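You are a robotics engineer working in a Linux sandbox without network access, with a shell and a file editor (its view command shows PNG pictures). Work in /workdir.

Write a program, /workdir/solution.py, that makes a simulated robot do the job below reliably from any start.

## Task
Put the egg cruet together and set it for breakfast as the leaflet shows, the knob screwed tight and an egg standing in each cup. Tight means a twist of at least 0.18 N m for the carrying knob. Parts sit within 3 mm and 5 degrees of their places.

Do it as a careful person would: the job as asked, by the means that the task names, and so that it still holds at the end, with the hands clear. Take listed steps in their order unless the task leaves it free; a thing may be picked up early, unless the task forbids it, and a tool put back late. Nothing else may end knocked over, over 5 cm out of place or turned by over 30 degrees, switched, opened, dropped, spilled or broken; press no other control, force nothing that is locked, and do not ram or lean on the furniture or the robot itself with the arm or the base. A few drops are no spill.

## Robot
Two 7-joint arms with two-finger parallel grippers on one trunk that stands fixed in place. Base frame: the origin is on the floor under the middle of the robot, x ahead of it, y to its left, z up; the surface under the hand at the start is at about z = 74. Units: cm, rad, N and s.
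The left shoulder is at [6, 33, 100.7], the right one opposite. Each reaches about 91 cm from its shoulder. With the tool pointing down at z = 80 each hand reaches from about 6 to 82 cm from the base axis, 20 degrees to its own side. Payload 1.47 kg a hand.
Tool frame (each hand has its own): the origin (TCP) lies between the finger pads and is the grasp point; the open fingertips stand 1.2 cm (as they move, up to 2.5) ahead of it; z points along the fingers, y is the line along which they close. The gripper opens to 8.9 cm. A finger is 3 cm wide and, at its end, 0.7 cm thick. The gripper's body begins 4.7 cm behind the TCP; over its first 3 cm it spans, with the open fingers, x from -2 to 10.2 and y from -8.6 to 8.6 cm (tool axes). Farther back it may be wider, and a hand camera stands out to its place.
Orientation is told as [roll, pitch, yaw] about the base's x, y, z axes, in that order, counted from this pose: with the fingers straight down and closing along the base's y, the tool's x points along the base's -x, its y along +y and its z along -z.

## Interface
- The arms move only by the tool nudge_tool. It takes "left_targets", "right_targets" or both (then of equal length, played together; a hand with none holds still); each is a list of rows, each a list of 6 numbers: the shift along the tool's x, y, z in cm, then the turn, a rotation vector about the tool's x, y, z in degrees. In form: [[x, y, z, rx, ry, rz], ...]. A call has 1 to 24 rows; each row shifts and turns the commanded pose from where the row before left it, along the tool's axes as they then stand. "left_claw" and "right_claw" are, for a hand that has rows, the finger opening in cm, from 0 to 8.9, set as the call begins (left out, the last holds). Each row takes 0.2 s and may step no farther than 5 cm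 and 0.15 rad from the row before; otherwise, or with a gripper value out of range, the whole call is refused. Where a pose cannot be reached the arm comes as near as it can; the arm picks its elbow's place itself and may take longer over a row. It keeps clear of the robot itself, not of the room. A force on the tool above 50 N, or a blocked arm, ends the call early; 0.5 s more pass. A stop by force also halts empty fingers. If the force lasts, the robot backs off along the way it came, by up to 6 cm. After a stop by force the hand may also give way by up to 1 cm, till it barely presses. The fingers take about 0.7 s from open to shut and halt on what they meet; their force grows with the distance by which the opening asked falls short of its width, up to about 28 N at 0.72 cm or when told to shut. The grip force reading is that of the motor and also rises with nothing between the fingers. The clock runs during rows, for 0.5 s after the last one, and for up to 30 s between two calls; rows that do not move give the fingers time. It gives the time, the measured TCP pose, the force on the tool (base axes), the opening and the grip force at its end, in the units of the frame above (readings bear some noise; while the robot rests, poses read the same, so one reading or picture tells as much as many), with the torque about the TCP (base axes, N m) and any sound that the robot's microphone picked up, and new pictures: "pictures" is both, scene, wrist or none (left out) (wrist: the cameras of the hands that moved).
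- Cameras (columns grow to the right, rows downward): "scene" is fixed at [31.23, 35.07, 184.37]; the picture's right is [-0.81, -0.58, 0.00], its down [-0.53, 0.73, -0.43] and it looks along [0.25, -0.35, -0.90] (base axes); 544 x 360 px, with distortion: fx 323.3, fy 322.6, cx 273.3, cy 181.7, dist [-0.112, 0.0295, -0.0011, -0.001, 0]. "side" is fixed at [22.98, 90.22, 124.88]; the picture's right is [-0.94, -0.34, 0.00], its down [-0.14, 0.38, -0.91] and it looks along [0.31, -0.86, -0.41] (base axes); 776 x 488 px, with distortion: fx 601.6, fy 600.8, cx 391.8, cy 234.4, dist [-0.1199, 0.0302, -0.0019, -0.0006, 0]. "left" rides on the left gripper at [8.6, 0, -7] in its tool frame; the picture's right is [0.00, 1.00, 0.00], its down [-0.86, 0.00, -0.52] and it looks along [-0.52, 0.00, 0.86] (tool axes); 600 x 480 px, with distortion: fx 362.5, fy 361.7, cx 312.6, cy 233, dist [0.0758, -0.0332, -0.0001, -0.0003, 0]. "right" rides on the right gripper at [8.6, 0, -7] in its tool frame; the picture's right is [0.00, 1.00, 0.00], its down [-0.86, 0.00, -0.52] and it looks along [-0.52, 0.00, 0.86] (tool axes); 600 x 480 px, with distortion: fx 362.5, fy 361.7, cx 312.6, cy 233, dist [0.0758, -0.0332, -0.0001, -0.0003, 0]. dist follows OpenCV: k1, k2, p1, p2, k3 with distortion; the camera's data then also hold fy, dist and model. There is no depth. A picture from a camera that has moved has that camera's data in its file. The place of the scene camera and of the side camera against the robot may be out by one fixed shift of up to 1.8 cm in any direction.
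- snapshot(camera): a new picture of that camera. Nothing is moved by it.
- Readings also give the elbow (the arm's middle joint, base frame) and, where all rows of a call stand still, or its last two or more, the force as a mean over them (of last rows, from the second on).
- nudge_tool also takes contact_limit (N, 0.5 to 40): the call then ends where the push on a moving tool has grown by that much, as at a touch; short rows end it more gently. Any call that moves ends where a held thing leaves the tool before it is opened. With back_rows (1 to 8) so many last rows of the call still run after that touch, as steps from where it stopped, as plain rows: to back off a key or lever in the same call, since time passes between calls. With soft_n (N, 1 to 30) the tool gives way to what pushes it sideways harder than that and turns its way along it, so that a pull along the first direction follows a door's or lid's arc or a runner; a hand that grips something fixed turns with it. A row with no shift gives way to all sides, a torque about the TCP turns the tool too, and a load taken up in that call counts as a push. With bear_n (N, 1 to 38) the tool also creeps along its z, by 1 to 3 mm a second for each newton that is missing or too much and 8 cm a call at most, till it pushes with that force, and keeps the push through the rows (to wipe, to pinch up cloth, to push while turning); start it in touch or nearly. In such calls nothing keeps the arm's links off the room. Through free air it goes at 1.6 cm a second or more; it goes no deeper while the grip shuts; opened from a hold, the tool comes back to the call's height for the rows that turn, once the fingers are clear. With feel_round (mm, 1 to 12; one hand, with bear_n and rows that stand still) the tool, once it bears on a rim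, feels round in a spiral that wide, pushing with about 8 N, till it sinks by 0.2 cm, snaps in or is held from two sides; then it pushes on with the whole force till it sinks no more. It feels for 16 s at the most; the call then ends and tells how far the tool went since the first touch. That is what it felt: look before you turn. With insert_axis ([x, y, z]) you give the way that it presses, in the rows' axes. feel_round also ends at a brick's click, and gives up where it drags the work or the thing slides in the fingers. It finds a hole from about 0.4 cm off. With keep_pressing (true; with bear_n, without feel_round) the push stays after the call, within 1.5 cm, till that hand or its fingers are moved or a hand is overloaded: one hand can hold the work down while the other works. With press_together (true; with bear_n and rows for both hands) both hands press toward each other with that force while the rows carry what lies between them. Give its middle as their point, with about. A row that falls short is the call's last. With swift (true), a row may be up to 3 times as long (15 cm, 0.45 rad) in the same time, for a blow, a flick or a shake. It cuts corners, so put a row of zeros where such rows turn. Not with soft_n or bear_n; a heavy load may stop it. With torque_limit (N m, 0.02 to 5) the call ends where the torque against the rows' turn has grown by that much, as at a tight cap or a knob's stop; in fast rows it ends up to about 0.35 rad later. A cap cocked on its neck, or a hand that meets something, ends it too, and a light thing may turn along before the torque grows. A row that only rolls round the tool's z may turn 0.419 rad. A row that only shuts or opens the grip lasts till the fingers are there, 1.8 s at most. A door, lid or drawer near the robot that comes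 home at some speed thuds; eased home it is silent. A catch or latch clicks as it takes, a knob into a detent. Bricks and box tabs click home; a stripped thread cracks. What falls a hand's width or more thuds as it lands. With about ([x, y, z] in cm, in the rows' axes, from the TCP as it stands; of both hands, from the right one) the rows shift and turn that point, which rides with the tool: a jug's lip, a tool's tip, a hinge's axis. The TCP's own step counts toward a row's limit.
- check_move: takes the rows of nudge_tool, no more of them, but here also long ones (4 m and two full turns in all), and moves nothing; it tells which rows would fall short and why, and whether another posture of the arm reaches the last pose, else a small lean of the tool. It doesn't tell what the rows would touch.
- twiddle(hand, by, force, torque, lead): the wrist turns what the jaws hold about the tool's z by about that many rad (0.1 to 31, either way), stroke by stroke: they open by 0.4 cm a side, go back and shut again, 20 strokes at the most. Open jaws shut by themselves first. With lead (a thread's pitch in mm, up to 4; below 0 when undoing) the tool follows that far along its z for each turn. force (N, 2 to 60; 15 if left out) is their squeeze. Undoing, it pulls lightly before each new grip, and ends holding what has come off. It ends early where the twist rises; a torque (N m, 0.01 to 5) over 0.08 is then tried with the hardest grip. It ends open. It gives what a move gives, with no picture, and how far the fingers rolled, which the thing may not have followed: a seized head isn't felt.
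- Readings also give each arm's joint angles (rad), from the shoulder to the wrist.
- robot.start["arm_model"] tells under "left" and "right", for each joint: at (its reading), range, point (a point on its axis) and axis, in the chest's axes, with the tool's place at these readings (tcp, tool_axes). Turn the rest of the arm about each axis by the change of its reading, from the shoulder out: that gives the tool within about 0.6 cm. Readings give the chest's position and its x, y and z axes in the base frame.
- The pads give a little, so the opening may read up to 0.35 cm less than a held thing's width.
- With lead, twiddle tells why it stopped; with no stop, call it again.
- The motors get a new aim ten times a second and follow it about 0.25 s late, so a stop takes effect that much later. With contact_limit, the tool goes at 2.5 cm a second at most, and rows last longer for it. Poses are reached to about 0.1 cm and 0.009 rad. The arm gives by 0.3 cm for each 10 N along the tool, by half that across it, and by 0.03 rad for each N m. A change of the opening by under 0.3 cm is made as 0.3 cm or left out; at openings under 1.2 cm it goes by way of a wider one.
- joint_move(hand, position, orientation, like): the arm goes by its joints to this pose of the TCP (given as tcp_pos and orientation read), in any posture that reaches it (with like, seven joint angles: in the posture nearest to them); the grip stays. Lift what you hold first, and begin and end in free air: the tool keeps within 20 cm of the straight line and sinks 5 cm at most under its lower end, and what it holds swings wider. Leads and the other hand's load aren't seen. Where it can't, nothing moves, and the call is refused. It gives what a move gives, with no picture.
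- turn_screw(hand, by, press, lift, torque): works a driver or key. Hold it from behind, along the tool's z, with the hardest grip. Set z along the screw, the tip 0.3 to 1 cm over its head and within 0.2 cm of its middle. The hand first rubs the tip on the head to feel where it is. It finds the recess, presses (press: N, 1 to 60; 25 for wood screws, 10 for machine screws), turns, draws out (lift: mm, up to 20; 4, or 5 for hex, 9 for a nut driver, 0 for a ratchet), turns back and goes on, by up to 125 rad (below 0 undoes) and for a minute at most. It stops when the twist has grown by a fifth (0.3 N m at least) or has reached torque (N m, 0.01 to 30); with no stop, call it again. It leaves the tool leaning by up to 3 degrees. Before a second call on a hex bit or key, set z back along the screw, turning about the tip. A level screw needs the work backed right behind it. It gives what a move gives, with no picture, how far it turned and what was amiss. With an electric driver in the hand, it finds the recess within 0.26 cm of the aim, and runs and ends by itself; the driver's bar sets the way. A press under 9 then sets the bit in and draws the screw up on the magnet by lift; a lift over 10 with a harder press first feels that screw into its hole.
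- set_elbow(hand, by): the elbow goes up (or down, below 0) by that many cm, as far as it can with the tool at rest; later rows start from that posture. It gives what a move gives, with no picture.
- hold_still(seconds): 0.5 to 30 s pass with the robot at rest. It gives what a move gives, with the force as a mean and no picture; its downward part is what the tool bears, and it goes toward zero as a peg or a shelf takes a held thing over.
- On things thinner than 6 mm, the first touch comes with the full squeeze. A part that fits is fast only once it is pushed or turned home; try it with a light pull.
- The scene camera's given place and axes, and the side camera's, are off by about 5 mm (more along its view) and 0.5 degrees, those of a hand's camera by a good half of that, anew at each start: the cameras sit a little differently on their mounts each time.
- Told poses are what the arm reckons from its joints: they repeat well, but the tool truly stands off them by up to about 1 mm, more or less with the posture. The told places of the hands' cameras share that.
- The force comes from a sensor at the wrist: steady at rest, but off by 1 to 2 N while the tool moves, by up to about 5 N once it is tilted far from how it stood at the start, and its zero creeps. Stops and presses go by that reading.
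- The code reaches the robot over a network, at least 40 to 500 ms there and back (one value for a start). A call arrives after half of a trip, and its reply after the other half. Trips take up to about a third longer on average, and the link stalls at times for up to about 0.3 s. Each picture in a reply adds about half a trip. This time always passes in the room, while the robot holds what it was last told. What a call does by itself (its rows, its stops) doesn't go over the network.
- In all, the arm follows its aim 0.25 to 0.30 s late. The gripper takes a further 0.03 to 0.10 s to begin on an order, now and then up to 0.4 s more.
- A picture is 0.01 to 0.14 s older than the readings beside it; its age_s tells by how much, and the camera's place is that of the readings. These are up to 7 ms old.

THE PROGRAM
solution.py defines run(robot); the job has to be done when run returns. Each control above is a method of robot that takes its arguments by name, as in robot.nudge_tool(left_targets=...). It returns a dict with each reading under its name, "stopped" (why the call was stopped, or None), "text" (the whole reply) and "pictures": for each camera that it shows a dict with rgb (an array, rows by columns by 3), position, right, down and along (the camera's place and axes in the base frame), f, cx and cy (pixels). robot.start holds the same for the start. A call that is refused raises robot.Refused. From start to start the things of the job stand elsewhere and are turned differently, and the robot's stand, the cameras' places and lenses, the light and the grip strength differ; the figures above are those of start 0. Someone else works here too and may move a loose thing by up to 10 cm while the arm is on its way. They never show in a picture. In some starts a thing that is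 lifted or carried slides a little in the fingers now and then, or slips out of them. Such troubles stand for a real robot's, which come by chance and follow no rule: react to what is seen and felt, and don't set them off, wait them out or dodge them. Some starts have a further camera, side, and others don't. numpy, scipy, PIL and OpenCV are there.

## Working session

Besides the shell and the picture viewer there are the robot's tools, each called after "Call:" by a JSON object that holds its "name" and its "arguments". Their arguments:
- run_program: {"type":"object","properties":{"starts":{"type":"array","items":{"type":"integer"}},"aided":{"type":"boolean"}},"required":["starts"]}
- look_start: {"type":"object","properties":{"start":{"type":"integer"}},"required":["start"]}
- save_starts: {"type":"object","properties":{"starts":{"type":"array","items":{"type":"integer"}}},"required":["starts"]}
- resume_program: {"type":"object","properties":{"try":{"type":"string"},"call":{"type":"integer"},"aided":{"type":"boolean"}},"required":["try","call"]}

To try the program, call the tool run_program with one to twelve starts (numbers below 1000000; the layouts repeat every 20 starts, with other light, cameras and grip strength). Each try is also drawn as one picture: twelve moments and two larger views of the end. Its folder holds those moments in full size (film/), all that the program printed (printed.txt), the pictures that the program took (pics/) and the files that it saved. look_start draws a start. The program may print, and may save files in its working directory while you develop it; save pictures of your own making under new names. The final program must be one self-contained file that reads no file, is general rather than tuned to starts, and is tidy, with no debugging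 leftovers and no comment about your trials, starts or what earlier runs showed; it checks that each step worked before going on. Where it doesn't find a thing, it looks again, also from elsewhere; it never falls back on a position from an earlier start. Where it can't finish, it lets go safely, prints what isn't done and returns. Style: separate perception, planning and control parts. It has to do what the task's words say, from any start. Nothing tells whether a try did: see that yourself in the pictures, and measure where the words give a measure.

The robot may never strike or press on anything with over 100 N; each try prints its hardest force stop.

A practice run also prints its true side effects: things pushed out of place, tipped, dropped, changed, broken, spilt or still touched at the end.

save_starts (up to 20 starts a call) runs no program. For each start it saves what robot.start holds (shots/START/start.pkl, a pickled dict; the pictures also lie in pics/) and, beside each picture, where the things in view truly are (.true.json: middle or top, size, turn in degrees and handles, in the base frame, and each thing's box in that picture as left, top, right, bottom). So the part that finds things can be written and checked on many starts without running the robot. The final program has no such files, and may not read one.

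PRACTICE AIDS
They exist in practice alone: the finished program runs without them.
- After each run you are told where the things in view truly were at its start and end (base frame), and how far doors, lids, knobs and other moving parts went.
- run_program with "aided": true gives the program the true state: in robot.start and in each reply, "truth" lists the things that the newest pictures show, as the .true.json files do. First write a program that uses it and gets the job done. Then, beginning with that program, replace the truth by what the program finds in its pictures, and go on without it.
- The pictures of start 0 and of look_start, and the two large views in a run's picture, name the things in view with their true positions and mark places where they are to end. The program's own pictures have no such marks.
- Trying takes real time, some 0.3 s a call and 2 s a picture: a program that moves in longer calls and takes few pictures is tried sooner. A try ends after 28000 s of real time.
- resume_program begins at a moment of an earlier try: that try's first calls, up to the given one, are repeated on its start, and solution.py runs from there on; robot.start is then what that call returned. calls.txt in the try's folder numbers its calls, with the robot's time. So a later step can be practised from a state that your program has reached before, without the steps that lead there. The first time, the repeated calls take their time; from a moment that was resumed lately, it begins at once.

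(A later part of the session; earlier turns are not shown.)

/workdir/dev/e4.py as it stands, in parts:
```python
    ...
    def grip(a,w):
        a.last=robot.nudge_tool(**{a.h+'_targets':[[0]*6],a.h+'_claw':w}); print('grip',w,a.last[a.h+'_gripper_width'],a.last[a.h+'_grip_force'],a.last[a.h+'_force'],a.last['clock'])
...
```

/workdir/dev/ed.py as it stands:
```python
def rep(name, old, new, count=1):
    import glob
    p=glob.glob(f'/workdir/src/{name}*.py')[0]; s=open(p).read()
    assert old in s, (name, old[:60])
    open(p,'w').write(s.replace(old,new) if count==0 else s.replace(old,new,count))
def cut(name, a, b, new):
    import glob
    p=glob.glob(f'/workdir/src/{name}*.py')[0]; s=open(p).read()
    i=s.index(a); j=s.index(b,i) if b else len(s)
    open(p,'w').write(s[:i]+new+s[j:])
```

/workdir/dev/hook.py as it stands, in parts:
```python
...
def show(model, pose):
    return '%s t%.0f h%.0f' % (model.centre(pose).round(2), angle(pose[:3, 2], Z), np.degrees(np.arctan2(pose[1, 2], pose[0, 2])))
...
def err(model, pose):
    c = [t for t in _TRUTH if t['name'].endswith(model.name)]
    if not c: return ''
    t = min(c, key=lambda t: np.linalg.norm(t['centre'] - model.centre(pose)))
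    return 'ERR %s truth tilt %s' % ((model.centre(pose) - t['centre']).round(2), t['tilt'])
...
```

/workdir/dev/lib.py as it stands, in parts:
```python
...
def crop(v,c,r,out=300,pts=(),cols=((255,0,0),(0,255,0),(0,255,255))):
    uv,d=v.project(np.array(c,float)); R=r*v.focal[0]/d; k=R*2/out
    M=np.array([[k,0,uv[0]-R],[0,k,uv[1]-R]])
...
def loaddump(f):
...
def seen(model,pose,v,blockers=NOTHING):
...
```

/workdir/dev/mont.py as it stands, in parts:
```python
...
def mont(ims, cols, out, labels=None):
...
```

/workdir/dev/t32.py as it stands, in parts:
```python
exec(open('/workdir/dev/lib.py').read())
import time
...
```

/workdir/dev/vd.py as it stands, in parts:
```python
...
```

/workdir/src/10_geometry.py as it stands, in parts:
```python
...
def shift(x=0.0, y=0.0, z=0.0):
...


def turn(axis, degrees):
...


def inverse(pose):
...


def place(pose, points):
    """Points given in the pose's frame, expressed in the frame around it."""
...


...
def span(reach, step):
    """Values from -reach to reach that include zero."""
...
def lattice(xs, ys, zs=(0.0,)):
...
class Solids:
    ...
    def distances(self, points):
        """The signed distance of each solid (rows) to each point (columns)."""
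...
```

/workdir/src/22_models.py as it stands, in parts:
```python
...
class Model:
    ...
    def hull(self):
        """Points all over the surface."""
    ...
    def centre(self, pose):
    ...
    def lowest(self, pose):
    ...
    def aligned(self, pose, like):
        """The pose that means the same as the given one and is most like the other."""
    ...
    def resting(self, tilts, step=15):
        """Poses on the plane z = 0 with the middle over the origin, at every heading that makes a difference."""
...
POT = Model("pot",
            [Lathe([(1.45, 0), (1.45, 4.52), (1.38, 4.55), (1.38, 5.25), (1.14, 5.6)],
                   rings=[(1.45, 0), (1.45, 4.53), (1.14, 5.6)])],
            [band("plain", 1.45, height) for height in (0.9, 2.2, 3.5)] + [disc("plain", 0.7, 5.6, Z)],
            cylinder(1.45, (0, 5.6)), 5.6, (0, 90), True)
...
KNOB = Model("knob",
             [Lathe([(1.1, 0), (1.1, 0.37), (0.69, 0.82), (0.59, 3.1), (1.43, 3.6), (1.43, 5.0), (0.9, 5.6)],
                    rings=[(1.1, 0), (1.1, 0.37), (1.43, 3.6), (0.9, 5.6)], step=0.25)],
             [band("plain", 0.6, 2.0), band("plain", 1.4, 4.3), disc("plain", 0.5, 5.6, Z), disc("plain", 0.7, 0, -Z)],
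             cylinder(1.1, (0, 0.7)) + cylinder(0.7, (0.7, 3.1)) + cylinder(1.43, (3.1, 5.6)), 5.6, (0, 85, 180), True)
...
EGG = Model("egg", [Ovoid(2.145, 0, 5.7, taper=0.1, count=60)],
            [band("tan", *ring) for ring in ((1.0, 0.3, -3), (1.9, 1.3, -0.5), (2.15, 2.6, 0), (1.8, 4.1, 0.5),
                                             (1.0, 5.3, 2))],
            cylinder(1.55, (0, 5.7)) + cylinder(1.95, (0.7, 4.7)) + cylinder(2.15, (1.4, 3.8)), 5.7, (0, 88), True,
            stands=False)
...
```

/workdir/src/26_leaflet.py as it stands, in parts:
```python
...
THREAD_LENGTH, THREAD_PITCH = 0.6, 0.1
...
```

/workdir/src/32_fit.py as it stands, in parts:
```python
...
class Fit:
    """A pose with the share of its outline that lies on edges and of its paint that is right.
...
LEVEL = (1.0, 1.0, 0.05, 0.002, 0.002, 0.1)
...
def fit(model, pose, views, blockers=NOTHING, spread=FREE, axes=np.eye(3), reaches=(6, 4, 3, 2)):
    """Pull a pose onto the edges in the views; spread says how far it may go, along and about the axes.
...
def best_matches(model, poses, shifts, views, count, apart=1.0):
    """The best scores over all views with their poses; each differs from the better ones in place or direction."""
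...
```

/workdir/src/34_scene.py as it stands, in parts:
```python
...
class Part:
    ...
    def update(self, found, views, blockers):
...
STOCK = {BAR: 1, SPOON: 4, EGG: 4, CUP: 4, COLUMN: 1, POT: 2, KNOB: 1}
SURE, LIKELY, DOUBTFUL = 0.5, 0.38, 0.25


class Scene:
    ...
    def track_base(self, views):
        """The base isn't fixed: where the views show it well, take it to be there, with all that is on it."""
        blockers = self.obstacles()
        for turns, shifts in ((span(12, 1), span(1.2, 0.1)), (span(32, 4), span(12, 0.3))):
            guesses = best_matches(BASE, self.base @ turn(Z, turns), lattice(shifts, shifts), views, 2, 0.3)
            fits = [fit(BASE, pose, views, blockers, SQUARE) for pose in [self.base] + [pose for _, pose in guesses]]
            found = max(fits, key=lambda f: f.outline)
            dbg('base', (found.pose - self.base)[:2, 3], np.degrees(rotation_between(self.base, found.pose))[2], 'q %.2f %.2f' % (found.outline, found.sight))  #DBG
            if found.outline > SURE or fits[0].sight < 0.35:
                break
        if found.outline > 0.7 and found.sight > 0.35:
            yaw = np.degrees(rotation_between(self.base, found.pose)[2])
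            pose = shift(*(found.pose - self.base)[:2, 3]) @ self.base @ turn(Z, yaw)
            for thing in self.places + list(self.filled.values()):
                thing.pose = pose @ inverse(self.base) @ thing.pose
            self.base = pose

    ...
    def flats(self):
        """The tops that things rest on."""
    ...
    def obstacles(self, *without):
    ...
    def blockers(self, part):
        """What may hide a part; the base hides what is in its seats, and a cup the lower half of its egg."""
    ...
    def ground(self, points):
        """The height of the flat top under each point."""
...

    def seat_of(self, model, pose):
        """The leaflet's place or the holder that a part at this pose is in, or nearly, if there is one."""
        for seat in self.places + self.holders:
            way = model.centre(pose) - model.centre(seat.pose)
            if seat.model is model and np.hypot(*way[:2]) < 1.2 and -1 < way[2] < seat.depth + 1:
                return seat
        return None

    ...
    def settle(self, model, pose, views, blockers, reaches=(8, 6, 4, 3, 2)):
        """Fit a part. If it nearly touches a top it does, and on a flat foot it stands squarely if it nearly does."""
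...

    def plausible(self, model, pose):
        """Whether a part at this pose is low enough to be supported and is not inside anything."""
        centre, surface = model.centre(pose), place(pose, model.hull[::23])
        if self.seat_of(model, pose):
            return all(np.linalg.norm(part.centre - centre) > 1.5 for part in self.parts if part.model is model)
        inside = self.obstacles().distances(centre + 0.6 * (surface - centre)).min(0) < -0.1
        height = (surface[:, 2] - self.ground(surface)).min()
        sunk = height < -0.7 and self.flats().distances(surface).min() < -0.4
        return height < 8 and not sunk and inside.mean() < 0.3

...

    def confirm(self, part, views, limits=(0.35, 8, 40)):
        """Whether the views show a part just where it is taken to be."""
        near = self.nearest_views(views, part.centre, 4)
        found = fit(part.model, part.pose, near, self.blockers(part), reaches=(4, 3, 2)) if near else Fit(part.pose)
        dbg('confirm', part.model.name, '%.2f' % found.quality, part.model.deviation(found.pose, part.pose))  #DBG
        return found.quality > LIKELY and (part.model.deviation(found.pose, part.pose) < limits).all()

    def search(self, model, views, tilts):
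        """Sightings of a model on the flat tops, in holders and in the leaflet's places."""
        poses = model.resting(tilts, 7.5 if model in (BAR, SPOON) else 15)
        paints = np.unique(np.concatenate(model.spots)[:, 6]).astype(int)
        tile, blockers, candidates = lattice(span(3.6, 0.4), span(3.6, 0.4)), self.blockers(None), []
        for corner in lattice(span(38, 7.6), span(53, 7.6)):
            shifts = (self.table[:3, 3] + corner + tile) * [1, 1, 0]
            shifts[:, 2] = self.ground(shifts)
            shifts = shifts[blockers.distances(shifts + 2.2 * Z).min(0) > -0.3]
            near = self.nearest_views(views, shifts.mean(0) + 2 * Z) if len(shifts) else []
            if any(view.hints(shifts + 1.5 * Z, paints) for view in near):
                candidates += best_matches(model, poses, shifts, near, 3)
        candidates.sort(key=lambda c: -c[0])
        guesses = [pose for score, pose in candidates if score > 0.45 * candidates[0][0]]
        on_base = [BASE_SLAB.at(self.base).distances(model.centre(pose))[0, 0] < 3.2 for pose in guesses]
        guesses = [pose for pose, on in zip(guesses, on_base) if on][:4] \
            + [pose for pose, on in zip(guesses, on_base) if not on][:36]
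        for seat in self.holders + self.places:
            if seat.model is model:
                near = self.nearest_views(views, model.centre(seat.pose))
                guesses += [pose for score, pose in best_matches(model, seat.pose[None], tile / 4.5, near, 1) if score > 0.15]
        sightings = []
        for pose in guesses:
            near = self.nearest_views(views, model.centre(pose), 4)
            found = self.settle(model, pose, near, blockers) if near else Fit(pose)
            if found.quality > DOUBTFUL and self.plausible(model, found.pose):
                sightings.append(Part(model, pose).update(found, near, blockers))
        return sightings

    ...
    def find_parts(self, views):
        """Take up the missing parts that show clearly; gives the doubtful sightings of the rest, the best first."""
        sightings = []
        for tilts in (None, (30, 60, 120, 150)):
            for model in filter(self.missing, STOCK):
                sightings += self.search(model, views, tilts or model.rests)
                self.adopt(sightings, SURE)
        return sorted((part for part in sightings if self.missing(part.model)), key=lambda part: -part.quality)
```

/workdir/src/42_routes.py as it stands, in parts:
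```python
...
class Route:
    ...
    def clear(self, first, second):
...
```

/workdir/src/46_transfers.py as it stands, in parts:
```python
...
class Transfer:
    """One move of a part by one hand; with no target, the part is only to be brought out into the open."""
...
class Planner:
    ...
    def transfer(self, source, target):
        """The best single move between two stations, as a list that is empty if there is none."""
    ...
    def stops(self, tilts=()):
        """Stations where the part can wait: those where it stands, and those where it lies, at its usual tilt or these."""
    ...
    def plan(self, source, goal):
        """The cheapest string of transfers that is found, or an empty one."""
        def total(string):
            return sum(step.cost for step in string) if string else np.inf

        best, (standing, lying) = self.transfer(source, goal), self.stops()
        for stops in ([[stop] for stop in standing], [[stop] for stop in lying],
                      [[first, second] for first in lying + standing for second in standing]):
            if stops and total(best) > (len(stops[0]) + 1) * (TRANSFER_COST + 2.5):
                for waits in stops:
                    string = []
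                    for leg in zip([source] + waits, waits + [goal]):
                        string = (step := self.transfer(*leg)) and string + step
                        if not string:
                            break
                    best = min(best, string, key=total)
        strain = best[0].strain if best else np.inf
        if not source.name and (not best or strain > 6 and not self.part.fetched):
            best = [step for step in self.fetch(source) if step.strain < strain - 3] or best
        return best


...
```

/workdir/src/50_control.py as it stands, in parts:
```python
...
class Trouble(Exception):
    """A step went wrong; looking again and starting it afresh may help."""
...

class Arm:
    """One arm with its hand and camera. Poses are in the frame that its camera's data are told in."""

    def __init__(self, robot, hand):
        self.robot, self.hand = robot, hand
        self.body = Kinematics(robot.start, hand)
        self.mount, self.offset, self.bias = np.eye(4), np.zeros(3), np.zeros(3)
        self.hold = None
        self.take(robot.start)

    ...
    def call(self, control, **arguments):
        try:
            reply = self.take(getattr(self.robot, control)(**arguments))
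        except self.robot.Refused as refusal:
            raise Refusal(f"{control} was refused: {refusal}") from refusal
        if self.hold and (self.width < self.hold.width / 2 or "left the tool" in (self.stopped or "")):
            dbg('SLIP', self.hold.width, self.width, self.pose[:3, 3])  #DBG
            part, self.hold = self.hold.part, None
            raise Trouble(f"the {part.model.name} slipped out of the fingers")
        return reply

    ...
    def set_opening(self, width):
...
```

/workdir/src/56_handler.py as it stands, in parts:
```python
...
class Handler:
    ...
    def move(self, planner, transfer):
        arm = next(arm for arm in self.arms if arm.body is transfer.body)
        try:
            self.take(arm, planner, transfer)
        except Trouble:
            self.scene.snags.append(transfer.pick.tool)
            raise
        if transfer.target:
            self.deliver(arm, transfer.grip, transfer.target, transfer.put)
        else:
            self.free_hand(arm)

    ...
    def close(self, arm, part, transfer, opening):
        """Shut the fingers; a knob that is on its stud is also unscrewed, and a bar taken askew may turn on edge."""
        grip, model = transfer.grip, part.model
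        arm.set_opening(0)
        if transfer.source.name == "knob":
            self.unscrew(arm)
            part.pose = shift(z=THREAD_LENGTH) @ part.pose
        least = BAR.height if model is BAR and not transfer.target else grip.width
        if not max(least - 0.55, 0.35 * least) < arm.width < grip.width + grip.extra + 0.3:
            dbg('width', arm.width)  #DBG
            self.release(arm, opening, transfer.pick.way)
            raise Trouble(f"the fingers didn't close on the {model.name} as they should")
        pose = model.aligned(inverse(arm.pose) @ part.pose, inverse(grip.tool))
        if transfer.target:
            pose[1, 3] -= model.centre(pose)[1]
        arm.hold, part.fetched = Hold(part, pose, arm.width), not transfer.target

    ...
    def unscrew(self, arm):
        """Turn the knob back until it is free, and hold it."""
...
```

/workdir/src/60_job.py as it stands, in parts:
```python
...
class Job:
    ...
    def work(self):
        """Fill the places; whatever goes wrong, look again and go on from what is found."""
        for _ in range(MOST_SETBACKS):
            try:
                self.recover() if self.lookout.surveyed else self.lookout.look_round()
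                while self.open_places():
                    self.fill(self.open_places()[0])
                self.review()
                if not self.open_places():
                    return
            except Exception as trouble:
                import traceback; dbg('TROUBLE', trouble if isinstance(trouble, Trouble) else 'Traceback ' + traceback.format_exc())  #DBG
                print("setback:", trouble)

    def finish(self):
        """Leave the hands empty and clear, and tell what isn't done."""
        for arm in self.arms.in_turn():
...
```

```bash
cd /workdir; grep -n "SLIP" runs/022_start71/log.txt | cut -c1-150; n=$(grep -m1 "SLIP" runs/022_start71/log.txt | sed 's/^\[\([0-9]*\).*/\1/'); W=170 dev/lg 022_start71 $((n-45)) $((n+170)) | head -70; ls runs/022_start71/film | head -20
```

```text
67:[178 392 42] SLIP 2.86 0.00 [55.21  4.82 90.76]
133 lowered [0.05 0.03 0.07] [0.2 0.4 0.7] 2.55
140 locate spoon bar [58.54 7.59 81.09] t0 h176 q 0.77 0.91 2.0 ERR [-13.06 -42.91 5.79] tt 7
140 drift base [0. 0. -0.] q 0.96 1.46
140 deviation spoon bar [0.05 0.07 0.4] [0.01 0.05 -0.]
144 tipped [59.06 28.07 76.09] t85 h-81 0.53 [59.07 28.24 76.19] t57 h-76 0.24
144 locate knob [59.06 28.07 76.09] t85 h-81 q 0.53 1.00 2.0 
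144 plan knob ['L:0.0+0.7+2.6(t10>75)@t0', 'L:0.0+0.0+0.0(t0>0)']
147 ready [-0.04 0.16 0.] q 0.40 1.00 1.0 opening 5.20
150 held 2.79 [-0.16 0.01 0.03] q 0.47 1.00 0.8 
157 follow knob [0.13 -0.01 -0.08 0.12 -0. -0.11] [0.02 0.37 0.06] q 0.74 0.82 still 0.70 was 0.61 
157 aim 
159 lowered [0. 0.03 -0.32] [1.5 0.9 2.6] 2.79
171 locate knob [40.44 -3. 76.82] t0 h-87 q 0.68 1.00 2.0 
171 plan knob ['L:0.0+0.0+0.0(t0>0)']
173 ready [0.02 -0.02 -0.] q 0.61 1.00 1.0 opening 5.20
176 held 2.86 [-0.03 -0.03 0.] q 0.61 1.00 0.9 
178 >> joint_move stopped : the held thing left the tool | 
178 SLIP 2.86 0.00 [55.21 4.82 90.76]
178 TROUBLE the knob slipped out of the fingers
179 LOOK AGAIN
246 tipped [40.22 -0.91 76.82] t0 h-104 0.06 [42.17 -1.52 76.52] t70 h91 0.08
246 locate knob [40.22 -0.91 76.82] t0 h-104 q 0.06 1.00 2.0 
246 gone [('knob', '[40.45 -3.02 76.82] t0 h-88')]
255 tipped [96.76 32.81 75.77] t132 h25 0.16 [100.13 35.19 76.29] t55 h118 0.19
255 locate knob [96.76 32.81 75.77] t132 h25 q 0.16 1.00 1.1 
264 tipped [54.82 6.4 77.73] t158 h-3 0.24 [54.19 7.21 78.17] t130 h-45 0.27
264 locate knob [54.82 6.4 77.73] t158 h-3 q 0.24 1.00 2.0 
264 TROUBLE there is no knob to be seen
265 LOOK AGAIN
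334 locate cup [64.87 35.17 76.94] t0 h-75 q 0.74 0.93 2.0 ERR [0.07 0.07 -0.16] tt 0
339 locate cup [57.09 40.6 76.92] t0 h-90 q 0.75 0.80 2.0 ERR [0.09 0. -0.18] tt 0
339 gone []
344 tipped [54.26 6.38 78.3] t151 h6 0.27 [53.34 5.67 79.38] t49 h-153 0.28
344 locate knob [54.26 6.38 78.3] t151 h6 q 0.28 0.95 2.0 
00_0s.png
01_47s.png
02_95s.png
03_181s.png
04_280s.png
05_434s.png
06_599s.png
07_780s.png
08_962s.png
09_1188s.png
10_1464s.png
11_1778s.png
```

View /workdir/runs/022_start71/film.png

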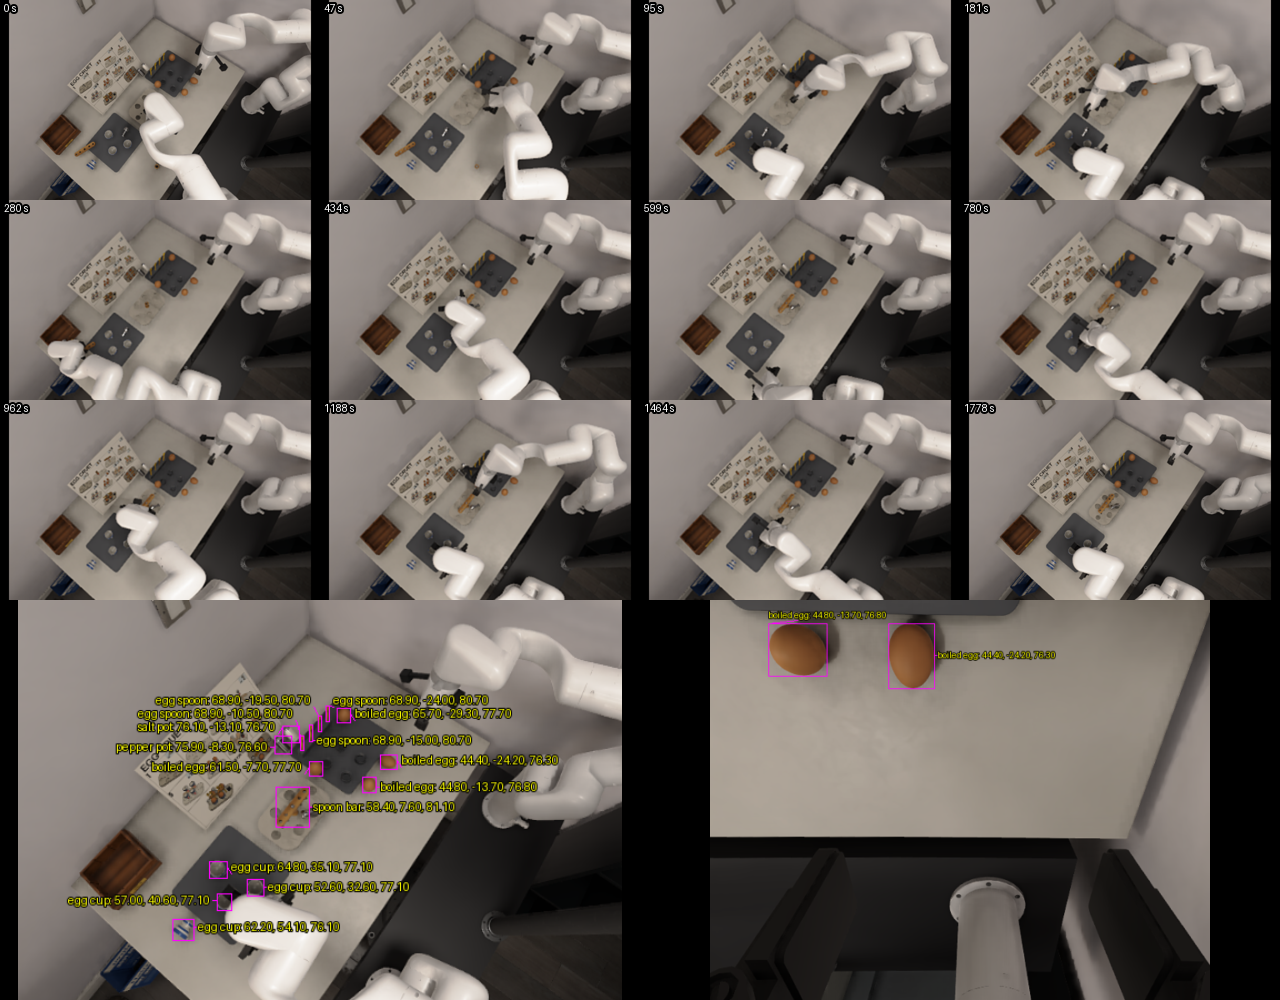

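```bash
cd /workdir/dev; grep -E "locate knob" ../runs/022_start71/log.txt | sed -n '3,30p' | cut -c1-110; python vd.py 022_start71 330 264 344 2>&1 | tail -3
```

```text
[144 317 37] locate knob [59.06 28.07 76.09] t85 h-81 q 0.53 1.00 2.0 
[171 376 41] locate knob [40.44 -3.   76.82] t0 h-87 q 0.68 1.00 2.0 
[246 524 45] locate knob [40.22 -0.91 76.82] t0 h-104 q 0.06 1.00 2.0 
[255 553 55] locate knob [96.76 32.81 75.77] t132 h25 q 0.16 1.00 1.1 
[264 572 56] locate knob [54.82  6.4  77.73] t158 h-3 q 0.24 1.00 2.0 
[344 738 68] locate knob [54.26  6.38 78.3 ] t151 h6 q 0.28 0.95 2.0 
[351 752 69] locate knob [96.22 41.42 75.47] t121 h179 q 0.17 1.00 1.8 
[358 764 69] locate knob [59.36 16.82 76.74] t149 h-161 q 0.28 1.00 1.7 
[431 914 81] locate knob [53.36  5.07 77.85] t65 h66 q 0.35 1.00 2.0 
[506 1072 94] locate knob [53.39  5.02 77.75] t68 h63 q 0.31 1.00 2.0 
[584 1241 110] locate knob [97.73 32.94 76.15] t125 h23 q 0.16 1.00 1.1 
[593 1260 111] locate knob [54.48  6.95 78.58] t152 h-41 q 0.26 1.00 2.0 
[602 1279 112] locate knob [77.23 -9.59 75.71] t89 h93 q 0.30 1.00 0.5 
[677 1442 126] locate knob [54.15  6.3  78.57] t151 h13 q 0.28 0.96 2.0 
[752 1603 141] locate knob [53.77  6.34 78.56] t39 h174 q 0.30 1.00 2.0 
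[757 1613 142] locate knob [54.57  4.39 77.59] t59 h49 q 0.35 0.94 1.8 
[830 1769 156] locate knob [53.34  5.06 77.87] t65 h67 q 0.36 1.00 2.0 
locate knob [54.82  6.4  77.73] t158 h-3 q 0.24 1.00 2.0 
tipped [54.26  6.38 78.3 ] t151 h6 0.27 [53.34  5.67 79.38] t49 h-153 0.28
locate knob [54.26  6.38 78.3 ] t151 h6 q 0.28 0.95 2.0 
```

View /workdir/tmp/a.png

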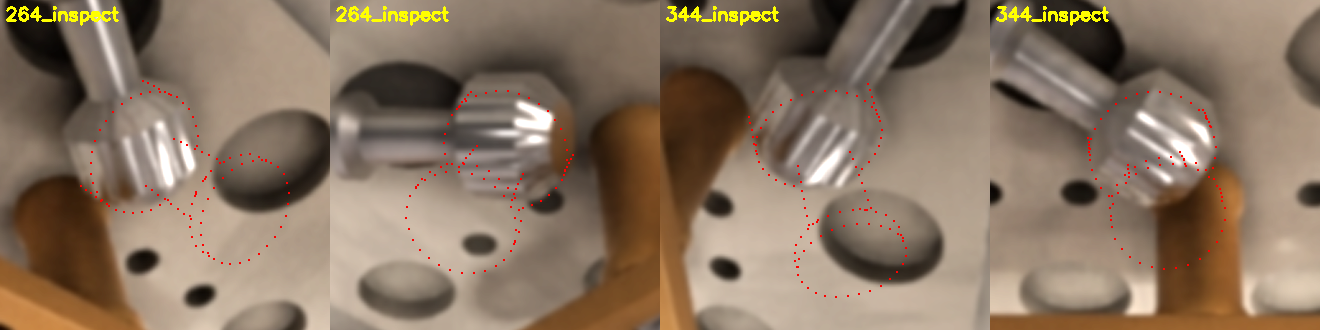

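```bash
cd /workdir/dev; cat > t33.py <<'EOF'
exec(open('/workdir/dev/lib.py').read())
def dbg(*a): pass
ims=[];lab=[]
for n in ('264','344','431','830'):
    views,sc,part,d=loaddump(f'/workdir/runs/022_start71/d{n}_inspect.pkl'); sc.parts.append(part)
    b=sc.blockers(part); print(n,'guess',show(KNOB,part.pose))
    poses=shift(54,5,sc.base[2,3])@KNOB.resting((85,),7.5)
    for s,p in best_matches(KNOB,poses,lattice(span(3,0.2),span(3,0.2)),views,3,0.5):
        f=fit(KNOB,p,views,b,reaches=(8,6,4,3,2)); g=fit(KNOB,p,views,b,LEVEL,reaches=(6,4,3,2))
        print('  %.2f'%s,show(KNOB,p),'|',show(KNOB,f.pose),'%.2f %.2f'%(f.outline,f.paint),'|',show(KNOB,g.pose),'%.2f'%g.outline)
        if len(ims)<(2 if n=='264' else 4 if n=='431' else 0):
            for v in views:
                im=crop(v,KNOB.centre(g.pose),4.2,440,[seen(KNOB,g.pose,v)])
                ims.append(np.clip(im*(200/np.percentile(im,97)),0,255).astype(np.uint8)); lab.append(n)
mont(ims[:3],3,'/workdir/tmp/a.png',lab[:3])
EOF
python t33.py 2>&1 | tail -18
```

```text
264 guess [54.5   6.41 78.61] t155 h-10
  0.47 [54.2   5.   77.04] t85 h60 | [54.32  5.06 76.8 ] t74 h61 0.59 1.00 | [54.32  5.   77.06] t85 h61 0.36
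  0.38 [54.4   4.4  77.04] t85 h53 | [54.39  4.33 77.25] t84 h53 0.23 1.00 | [54.41  4.39 77.07] t85 h53 0.23
  0.35 [54.2   5.6  77.04] t85 h-135 | [54.3   5.55 76.79] t87 h-134 0.29 1.00 | [54.17  5.68 77.02] t85 h-137 0.23
344 guess [54.49  6.43 78.61] t155 h-12
  0.53 [54.2   5.   77.04] t85 h60 | [54.28  5.07 76.82] t74 h61 0.62 1.00 | [54.3   4.97 77.06] t85 h62 0.38
  0.40 [53.8   5.4  77.04] t85 h-135 | [53.89  5.36 76.97] t86 h-132 0.29 1.00 | [53.85  5.36 77.03] t85 h-132 0.29
  0.38 [54.4   7.8  77.04] t85 h-60 | [54.26  7.69 77.26] t94 h-58 0.27 1.00 | [54.34  7.82 77.05] t85 h-63 0.26
431 guess [54.44  6.4  78.61] t155 h-7
  0.52 [54.2   5.   77.04] t85 h60 | [54.26  5.08 76.8 ] t74 h61 0.62 1.00 | [54.28  4.98 77.06] t85 h62 0.38
  0.38 [53.8   5.4  77.04] t85 h-128 | [53.94  5.43 76.88] t86 h-131 0.28 1.00 | [53.78  5.41 77.04] t85 h-129 0.26
  0.36 [54.4   7.8  77.04] t85 h-60 | [54.22  7.78 77.2 ] t89 h-60 0.27 1.00 | [54.31  7.81 77.05] t85 h-63 0.26
830 guess [54.45  6.42 78.6 ] t154 h-8
  0.51 [54.2   5.   77.04] t85 h60 | [54.27  5.06 76.82] t74 h61 0.61 1.00 | [54.29  4.97 77.05] t85 h62 0.36
  0.39 [53.8   5.4  77.04] t85 h-135 | [53.9   5.35 76.96] t86 h-132 0.27 1.00 | [53.85  5.34 77.03] t85 h-132 0.27
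  0.37 [54.4   7.8  77.04] t85 h-60 | [54.26  7.74 77.19] t89 h-60 0.27 1.00 | [54.32  7.78 77.06] t85 h-62 0.26
```

View /workdir/tmp/a.png

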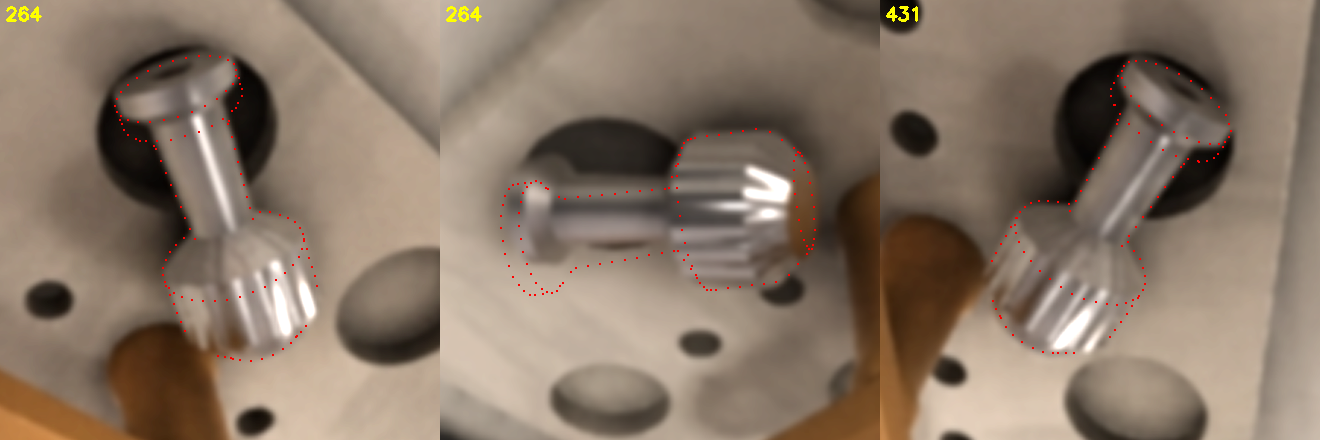

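```bash
cd /workdir; n=$(grep -m1 "twiddled" runs/022_start75/log.txt | sed 's/^\[\([0-9]*\).*/\1/'); W=175 dev/lg 022_start75 $((n-4)) $((n+200)) | awk '/plan cup 1/{exit} {print}' | head -60; for s in 60 62 69 73; do awk '/plan knob/{f=1} /plan cup 1/{f=0} f' runs/022_start$s/log.txt | grep -E "lowered|pushed|felt|pulled|deviation knob" | sed -e 's/  */ /g' | cut -c1-80 | tail -5; echo; done
```

```text
189 follow knob [-0. -0. 0. -0. 0. 0.] [0.02 -0.02 0.] q 0.70 0.85 still 0.70 was 0.64 
189 aim 
189 drift base [-0. 0. 0.] q 0.87 0.75
191 lowered [0.01 -0.03 0.6] [-0.2 0.8 -1.2] 2.80
192 >> twiddle None | fingers rolled: 14.992 | strokes: 6
192 twiddled [58.49 -2.49 87.74] [-0.2 0. 0.] [-0.01 -0.04 0.01] 4.17
193 >> twiddle None | fingers rolled: 14.992 | strokes: 6
193 twiddled [58.43 -2.54 87.46] [-0.3 0.1 0.] [-0.03 -0.05 0.] 4.17
194 >> twiddle the twist at the wrist rose to the torque asked for | fingers rolled: 7.557 | strokes: 5
194 twiddled [58.51 -2.52 87.3] [-0.4 0.1 -0.1] [-0.03 -0.06 0.01] 4.12
202 locate knob [58.42 -2.58 84.41] t0 h-65 q 0.70 0.96 2.0 
202 plan knob ['R:0.0+0.0+0.0(t0>0)']
205 ready [-0.01 -0.01 0.] q 0.59 0.93 1.0 opening 5.20
208 >> twiddle None | fingers rolled: -14.992 | strokes: 6
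208 untwiddled [58.46 -2.53 87.62] [-0.4 0. -0.2] [-0.01 -0.07 0.02] 4.17
209 >> twiddle None | fingers rolled: -14.992 | strokes: 6
209 untwiddled [58.48 -2.51 87.83] [-0.5 0. -0.3] [-0.01 -0.09 0.03] 4.12
210 >> twiddle it has come off its thread and is still held | fingers rolled: -13.963 | strokes: 5
210 untwiddled [58.46 -2.6 88.68] [-0.4 0.5 -1.1] [-0.09 -0.07 0.03] 2.72
214 held 2.72 [-0.42 0.04 0.] q 0.39 0.99 0.8 
217 follow knob [0.03 -0.01 -0.06 0.06 -0.01 -0.06] [0.03 -0.3 -0.] q 0.72 0.83 still 0.67 was 0.72 
217 aim 
217 drift base [0. -0. 0.] q 0.88 0.75
217 way down knob [58.43 -2.59 84.41] t0 h53 0.01
219 follow knob [0.03 -0.01 -0.06 0.06 -0. -0.06] [0.04 -0.29 -0.] q 0.71 0.83 still 0.67 was 0.72 
219 aim 
219 drift base [0. -0. 0.] q 0.88 0.75
221 lowered [0.05 -0.05 0.45] [-0.5 -0.1 -0.5] 2.72
222 >> twiddle the grip shut on nothing | heard: thud | fingers rolled: 2.967 | strokes: 2
222 twiddled [58.82 -2.3 88.24] [-0.6 0.4 -0.7] [-0.08 -0.1 0.03] 0.00
229 tipped [60.5 -1.55 84.82] t4 h-149 0.14 [59.82 -0.51 84.94] t140 h-65 0.17
229 locate knob [60.5 -1.55 84.82] t4 h-149 q 0.17 0.75 2.0 
229 TROUBLE the knob is not where it was
229 LOOK AGAIN
296 tipped [57.72 -3.93 84.95] t2 h-86 0.14 [60.53 -3.41 84.3] t143 h180 0.16
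296 locate knob [57.72 -3.93 84.95] t2 h-86 q 0.16 0.83 2.0 
296 gone [('knob', '[58.43 -2.6 84.41] t0 h53')]
302 locate knob [73.58 -0.18 75.38] t85 h-134 q 0.58 1.00 2.0 
308 tipped [73.58 -0.19 75.38] t85 h-134 0.55 [73.81 -0.84 75.09] t74 h-165 0.29
308 locate knob [73.58 -0.19 75.38] t85 h-134 q 0.55 1.00 2.0 
308 plan knob ['R:0.9+1.4+0.9(t40>45)@t0', 'L:0.0+0.0+0.0(t0>0)']
313 ready [-0.01 0.03 0.] q 0.51 1.00 1.0 opening 5.20
316 held 2.77 [-0.01 -0.02 -0.01] q 0.59 1.00 0.8 
321 follow knob [-0.01 0. 0.02 -0. 0.02 0.01] [0.14 -0.16 -0.14] q 0.70 0.84 still 0.69 was 0.59 
321 aim 
323 lowered [0.07 0.09 0.04] [-0.9 -0.3 0.2] 2.77
330 locate knob [43.42 -5.56 76.83] t0 h46 q 0.71 1.00 2.0 
330 plan knob ['R:0.0+0.0+0.0(t0>0)']
332 ready [-0. -0.01 0.] q 0.68 1.00 1.0 opening 5.20
335 held 2.80 [0.01 0.01 0.] q 0.67 1.00 0.9 
338 follow knob [0.01 0. -0.01 0.01 0. -0.01] [-0.02 -0.01 0.] q 0.73 0.85 still 0.73 was 0.68 
338 aim 
338 drift base [0. -0. 0.] q 0.87 0.75
340 lowered [-0.02 -0.03 0.58] [0.5 0. -1.6] 2.80
341 >> twiddle None | fingers rolled: 14.992 | strokes: 6
341 twiddled [58.48 -2.5 87.73] [-0.4 0.3 -0.8] [-0.07 -0.06 0.03] 4.17
342 >> twiddle None | fingers rolled: 14.992 | strokes: 6
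342 twiddled [58.42 -2.52 87.44] [-0.5 0.2 -1.1] [-0.05 -0.08 0.02] 4.12
343 >> twiddle the twist at the wrist rose to the torque asked for | fingers rolled: 7.994 | strokes: 5
343 twiddled [58.48 -2.48 87.29] [-0.9 0.1 -1.] [-0.05 -0.14 0.03] 4.12
[152 293 27] lowered [-0.01 -0.01 -0.09] [-0.2 -0.2 0.5] 2.81
[170 326 29] lowered [-0.04 0.01 0.58] [-1.4 0.4 -0.1] 2.84
[181 496 29] deviation knob [0.01 0.03 0.03] [-0. -0.01 -0. ]

[149 266 29] lowered [ 0.05 0.03 -0.17] [-0.3 0.1 -0.2] 2.76
[170 305 31] lowered [ 0.03 -0.02 0.6 ] [-1.1 1.9 0.7] 2.79
[181 472 32] deviation knob [0.02 0.06 0.06] [-0.02 -0.01 0. ]

[143 277 31] lowered [ 0.01 -0.03 -0.3 ] [-0.2 0.7 0.5] 2.81
[166 324 33] lowered [-0.02 -0.01 0.54] [ 0.3 -0.3 0.4] 2.81
[177 492 33] deviation knob [0.01 0.07 0.07] [ 0.01 -0. -0. ]

[143 289 27] lowered [ 0.01 0. -0.37] [0.6 0.2 1.1] 2.81
[164 332 28] lowered [ 0.02 -0.02 0.64] [ 0.9 0.2 -0.1] 2.84
[174 499 29] deviation knob [0. 0.06 0.06] [ 0. 0. -0.]
```

```bash
cd /workdir/dev; grep -n -A8 "^def tool_pose" ../src/*.py | cut -c1-170; grep -n -A6 "^def span\|^def lattice" ../src/10*.py; cat > e41.py <<'EOF'
from ed import *
# unscrewed knob goes to a stop
rep('56','''        arm.set_opening(0)
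        if transfer.source.name == "knob":
            self.unscrew(arm)
            part.pose = shift(z=THREAD_LENGTH) @ part.pose
''','''        arm.set_opening(0)
        pose = model.aligned(inverse(arm.pose) @ part.pose, inverse(grip.tool))
        if transfer.source.name == "knob":
            self.unscrew(arm)
''')
rep('56','''        pose = model.aligned(inverse(arm.pose) @ part.pose, inverse(grip.tool))
        if transfer.target:
            pose[1, 3]''','''        if transfer.target:
            pose[1, 3]''')
rep('46','''        """The cheapest string of transfers that is found, or an empty one."""
        def total(string):
            return sum(step.cost for step in string) if string else np.inf

        best, (standing, lying) = self.transfer(source, goal), self.stops()
''','''        """The cheapest string of transfers that is found, or an empty one; an unscrewed knob is first set aside."""
        def total(string):
            return sum(step.cost for step in string) if string else np.inf

        best, (standing, lying) = self.transfer(source, goal), self.stops()
        if source.name == "knob":
            return [Transfer(step.body, step.grip, source, step.pick) for step in best]
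''')
# slips
rep('50','''class Arm:
''','''class Slip(Trouble):
    """A part has left the fingers at the pose that it now has."""

    def __init__(self, part):
        super().__init__(f"the {part.model.name} slipped out of the fingers")
        self.part = part


class Arm:
''')
rep('50','''            part, self.hold = self.hold.part, None
            raise Trouble(f"the {part.model.name} slipped out of the fingers")
''','''            hold, self.hold = self.hold, None
            hold.part.pose = self.pose @ hold.pose
            raise Slip(hold.part)
''')
rep('60','''                print("setback:", trouble)
''','''                print("setback:", trouble)
                if isinstance(trouble, Slip):
                    self.scene.let_fall(trouble.part)
''')
rep('34','''    def seat_of(self''','''    def floor_spots(self, middle, offsets, blockers):
        """The spots on the flat tops at these offsets from the middle, as far as there is room on them."""
        spots = (middle + offsets) * [1, 1, 0]
        spots[:, 2] = self.ground(spots)
        return spots[blockers.distances(spots + 2.2 * Z).min(0) > -0.3]

    def let_fall(self, part):
        """Take a part that was lost in the air to be on the top below, until it is seen."""
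        part.pose = shift(z=self.ground(part.centre[None])[0] - part.model.lowest(part.pose)) @ part.pose

    def seat_of(self''')
rep('34','''            shifts = (self.table[:3, 3] + corner + tile) * [1, 1, 0]
            shifts[:, 2] = self.ground(shifts)
            shifts = shifts[blockers.distances(shifts + 2.2 * Z).min(0) > -0.3]
''','''            shifts = self.floor_spots(self.table[:3, 3] + corner, tile, blockers)
''')
rep('34','''        for tilts in (None, (30, 60, 120, 150)):''','''        for tilts in (None, LEANS):''')
rep('34','''SURE, LIKELY, DOUBTFUL = 0.5, 0.38, 0.25
''','''SURE, LIKELY, DOUBTFUL = 0.5, 0.38, 0.25
LEANS = (30, 60, 120, 150)
''')
cut('34','    def plausible(self','    def confirm(self','''    def plausible(self, model, pose, *without):
        """Whether a part at this pose is low enough to be supported and is not inside anything but the given parts."""
        centre, surface = model.centre(pose), place(pose, model.hull[::23])
        if any(np.linalg.norm(part.centre - centre) < 1.5
               for part in self.parts if part.model is model and part not in without):
            return False
        if self.seat_of(model, pose):
            return True
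        inside = self.obstacles(*without).distances(centre + 0.6 * (surface - centre)).min(0) < -0.1
        height = (surface[:, 2] - self.ground(surface)).min()
        sunk = height < -0.7 and self.flats().distances(surface).min() < -0.4
        return height < 8 and not sunk and inside.mean() < 0.3

    def locate(self, part, views):
        """Fit a part anew where it was, or else tipped over, or else lying near; tells whether the views show it."""
        model, blockers, seat = part.model, self.blockers(part), self.seat_of(part.model, part.pose)

        def matches(poses, count, shifts=lattice(span(2, 0.2), span(2, 0.2), span(0.5, 0.5))):
            return [pose for _, pose in best_matches(model, poses, shifts, views, count, apart=0.5)]

        def best_fit(guesses):
            fits = [self.settle(model, guess, views, blockers) for guess in guesses]
            return max((f for f in fits if self.plausible(model, f.pose, part)),
                       key=lambda f: f.quality, default=Fit(part.pose))

        guesses = [part.pose] + [part.pose @ shift(z=model.height) @ turn(Y, 180)] * (model in (EGG, POT))
        swivels = shift(*part.centre) @ turn(Z, span(20, 10)) @ shift(*-part.centre) @ part.pose
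        found = best_fit(guesses + ([seat.pose] if seat else []) + matches(swivels, 2))
        if found.quality < (0.78 if model is EGG else 0.55):
            tipped = best_fit(list(found.pose @ model.tumbles) + matches(part.pose @ model.tumbles, 4))
            dbg('tipped', show(model, found.pose), '%.2f' % found.quality, show(model, tipped.pose), '%.2f' % tipped.quality)  #DBG
            found = tipped if tipped.quality > found.quality + 0.05 else found
        spots = self.floor_spots(part.centre, lattice(span(6, 0.3), span(6, 0.3)), blockers)
        if found.quality < SURE and len(spots):
            near = best_fit(pose for tilt in model.rests + LEANS for pose in matches(model.resting((tilt,), 10), 3, spots))
            dbg('near', show(model, near.pose), '%.2f' % near.quality)  #DBG
            found = near if near.quality > max(found.quality + 0.05, SURE - 0.05) else found
        dbg('locate', model.name, show(model, found.pose), 'q %.2f %.2f %.1f' % (found.outline, found.paint, found.sight), err(model, found.pose))  #DBG
        if found.quality > LIKELY:
            part.update(found, views, blockers)
        return found.quality > LIKELY

''')
EOF
python e41.py; cat > t34.py <<'EOF'
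exec(open('/workdir/dev/lib.py').read())
import time,sys,re
L=[]
def dbg(*a): L.append(' '.join(str(x) for x in a))
# replay every saved inspection and compare with what the run's log says
for run in sys.argv[1:]:
    log={int(l[1:].split()[0]):l for l in open(f'/workdir/runs/{run}/log.txt') if '] locate ' in l}
    n=0
    for g in sorted(glob.glob(f'/workdir/runs/{run}/d*_inspect.pkl')):
        k=int(re.search(r'd(\d+)_',g).group(1)); old=log.get(k)
        if not old: continue
        views,sc,part,d=loaddump(g); sc.parts.append(part); L.clear(); t=time.process_time()
        ok=sc.locate(part,views); new=[l for l in L if l.startswith('locate')][0]; n+=1
        num=lambda s:np.array(re.search(r'locate \D*\[([^\]]*)\] t(\d+) h\S+ q (\S+)',s).expand(r'\1 \2 \3').split(),float)
        a,b=num(old),num(new)
        if (np.abs(a-b)>[0.3,0.3,0.3,8,0.1]).any() and max(a[4],b[4])>0.37: print(run,k,part.model.name,a,'->',b,'%.1fs'%(time.process_time()-t))
    print(run,n,'replayed',flush=True)
EOF
(timeout 550 python t34.py 022_start71 022_start75 022_start69 > ../tmp/o1.txt 2>&1 &  timeout 550 python t34.py 020_start12 020_start10 021_start53 > ../tmp/o2.txt 2>&1 & timeout 550 python t34.py 019_start11 019_start10 021_start58 021_start40 > ../tmp/o3.txt 2>&1; wait); cat ../tmp/o[123].txt | sed 's/  */ /g' | cut -c1-150
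```

```text
../src/40_kinematics.py:8:def tool_pose(position, heading, tilt):
../src/40_kinematics.py-9-    """A pose with the hand's camera toward the heading; a tilt above zero raises the camera's side."""
../src/40_kinematics.py-10-    return frame(origin=position) @ turn(Z, np.add(heading, 180)) @ turn(Y, tilt) @ FINGERS_DOWN
../src/40_kinematics.py-11-
../src/40_kinematics.py-12-
../src/40_kinematics.py-13-def wrapped(angles):
../src/40_kinematics.py-14-    return (angles + np.pi) % (2 * np.pi) - np.pi
../src/40_kinematics.py-15-
../src/40_kinematics.py-16-
68:def span(reach, step):
69-    """Values from -reach to reach that include zero."""
70-    count = int(round(reach / step))
71-    return step * np.arange(-count, count + 1)
72-
73-
74:def lattice(xs, ys, zs=(0.0,)):
75-    return np.stack(np.meshgrid(xs, ys, zs, indexing="ij"), -1).reshape(-1, 3)
76-
77-
78-@dataclass
79-class Solids:
80-    """A set of boxes with rounded upright edges; a cylinder is a box that is all rounding."""
022_start71 344 knob [ 54.26 6.38 78.3 151. 0.28] -> [54.28 5.07 76.82 74. 0.62] 1.8s
022_start71 506 knob [53.39 5.02 77.75 68. 0.31] -> [54.25 5.07 76.83 74. 0.62] 1.6s
022_start71 677 knob [ 54.15 6.3 78.57 151. 0.28] -> [54.27 5.08 76.84 74. 0.62] 1.7s
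022_start71 752 knob [53.77 6.34 78.56 39. 0.3 ] -> [54.27 5.08 76.82 74. 0.62] 2.0s
022_start71 830 knob [53.34 5.06 77.87 65. 0.36] -> [54.27 5.06 76.82 74. 0.61] 1.9s
022_start71 31 replayed
022_start75 46 replayed
022_start69 404 egg [ 65.07 -27.91 76.91 92. 0.17] -> [ 64.78 -26.28 76.88 98. 0.94] 1.3s
022_start69 42 replayed
020_start12 85 knob [84.04 13.31 76.48 17. 0.41] -> [83.39 12.93 76.99 11. 0.37] 1.6s
020_start12 92 knob [54.11 21.12 75.7 86. 0.29] -> [52.28 20.49 75.7 97. 0.63] 1.9s
020_start12 104 knob [ 52.32 20.5 75.84 103. 0.45] -> [52.27 20.51 75.71 98. 0.61] 0.2s
020_start12 1056 spoon [ 57.32 -9.79 76.43 125. 0.34] -> [57.68 -8.57 74.48 91. 0.76] 1.3s
020_start12 1123 spoon [58.97 -9.05 76.07 80. 0.51] -> [57.7 -8.65 74.41 89. 0.7 ] 1.3s
020_start12 1190 spoon [ 56.37 -10.08 77.44 119. 0.32] -> [57.7 -8.57 74.47 91. 0.77] 1.2s
020_start12 1196 spoon [54.51 -9.71 78.41 43. 0.35] -> [57.7 -8.54 74.48 91. 0.77] 1.2s
020_start12 1263 spoon [ 58.02 -10.78 76.85 118. 0.38] -> [57.85 -8.75 74.54 88. 0.63] 1.2s
020_start12 1330 spoon [ 57.54 -10.2 76.92 116. 0.32] -> [57.65 -8.57 74.49 91. 0.74] 1.2s
020_start12 212 knob [63.51 2.62 84.5 0. 0.54] -> [63.47 2.66 84.4 0. 0.68] 0.2s
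020_start12 833 spoon [ 49.27 -10.33 80.82 2. 0.1 ] -> [ 53.32 -10.8 74.34 86. 0.77] 1.2s
020_start12 916 spoon [56.05 -8.7 75.01 89. 0.27] -> [57.36 -8.43 74.58 89. 0.63] 1.3s
020_start12 922 spoon [ 55.91 -9.9 77.37 121. 0.34] -> [57.69 -8.54 74.48 91. 0.76] 1.2s
020_start12 989 spoon [ 57.96 -10.87 76.87 118. 0.36] -> [57.71 -8.59 74.46 91. 0.79] 1.3s
020_start12 53 replayed
020_start10 81 knob [72.87 28.41 76.09 69. 0.43] -> [72.82 28.44 76. 71. 0.55] 0.2s
020_start10 51 replayed
021_start53 80 knob [67.89 26.89 76.19 86. 0.53] -> [67.93 26.91 76.2 85. 0.65] 0.2s
021_start53 38 replayed
019_start11 83 knob [58.69 28.2 76.5 84. 0.44] -> [58.69 28.17 76.51 85. 0.55] 0.9s
019_start11 97 knob [ 58.75 26.8 77.9 174. 0.23] -> [58.71 28.2 76.51 85. 0.51] 1.8s
019_start11 453 cup [52.47 30.65 78.45 9. 0.11] -> [52.65 27.51 77.38 0. 0.82] 2.1s
019_start11 521 cup [53.39 30.72 77.1 8. 0.13] -> [52.56 27.68 77.38 0. 0.75] 2.1s
019_start11 46 replayed
019_start10 81 knob [72.9 28.4 75.92 69. 0.41] -> [72.82 28.43 76.01 71. 0.53] 0.9s
019_start10 106 knob [ 71.65 27.91 78.17 171. 0.21] -> [72.84 28.43 76.01 71. 0.57] 1.8s
019_start10 213 spoon bar [73.06 48.99 75.59 40. 0.37] -> [72.94 49.03 75.93 77. 0.77] 0.6s
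019_start10 20 replayed
021_start58 81 knob [55.43 16.28 76.35 81. 0.43] -> [55.39 16.21 76.17 85. 0.53] 0.8s
021_start58 94 knob [ 54.01 17.05 76.12 100. 0.28] -> [55.39 16.22 76.18 85. 0.63] 2.0s
021_start58 40 replayed
021_start40 139 knob [74.33 19.2 76.18 84. 0.51] -> [74.34 19.19 76.12 85. 0.62] 0.2s
021_start40 332 cup [55.56 18.39 76.96 0. 0.13] -> [61.57 23.78 76.97 0. 0.69] 2.3s
021_start40 39 replayed
```

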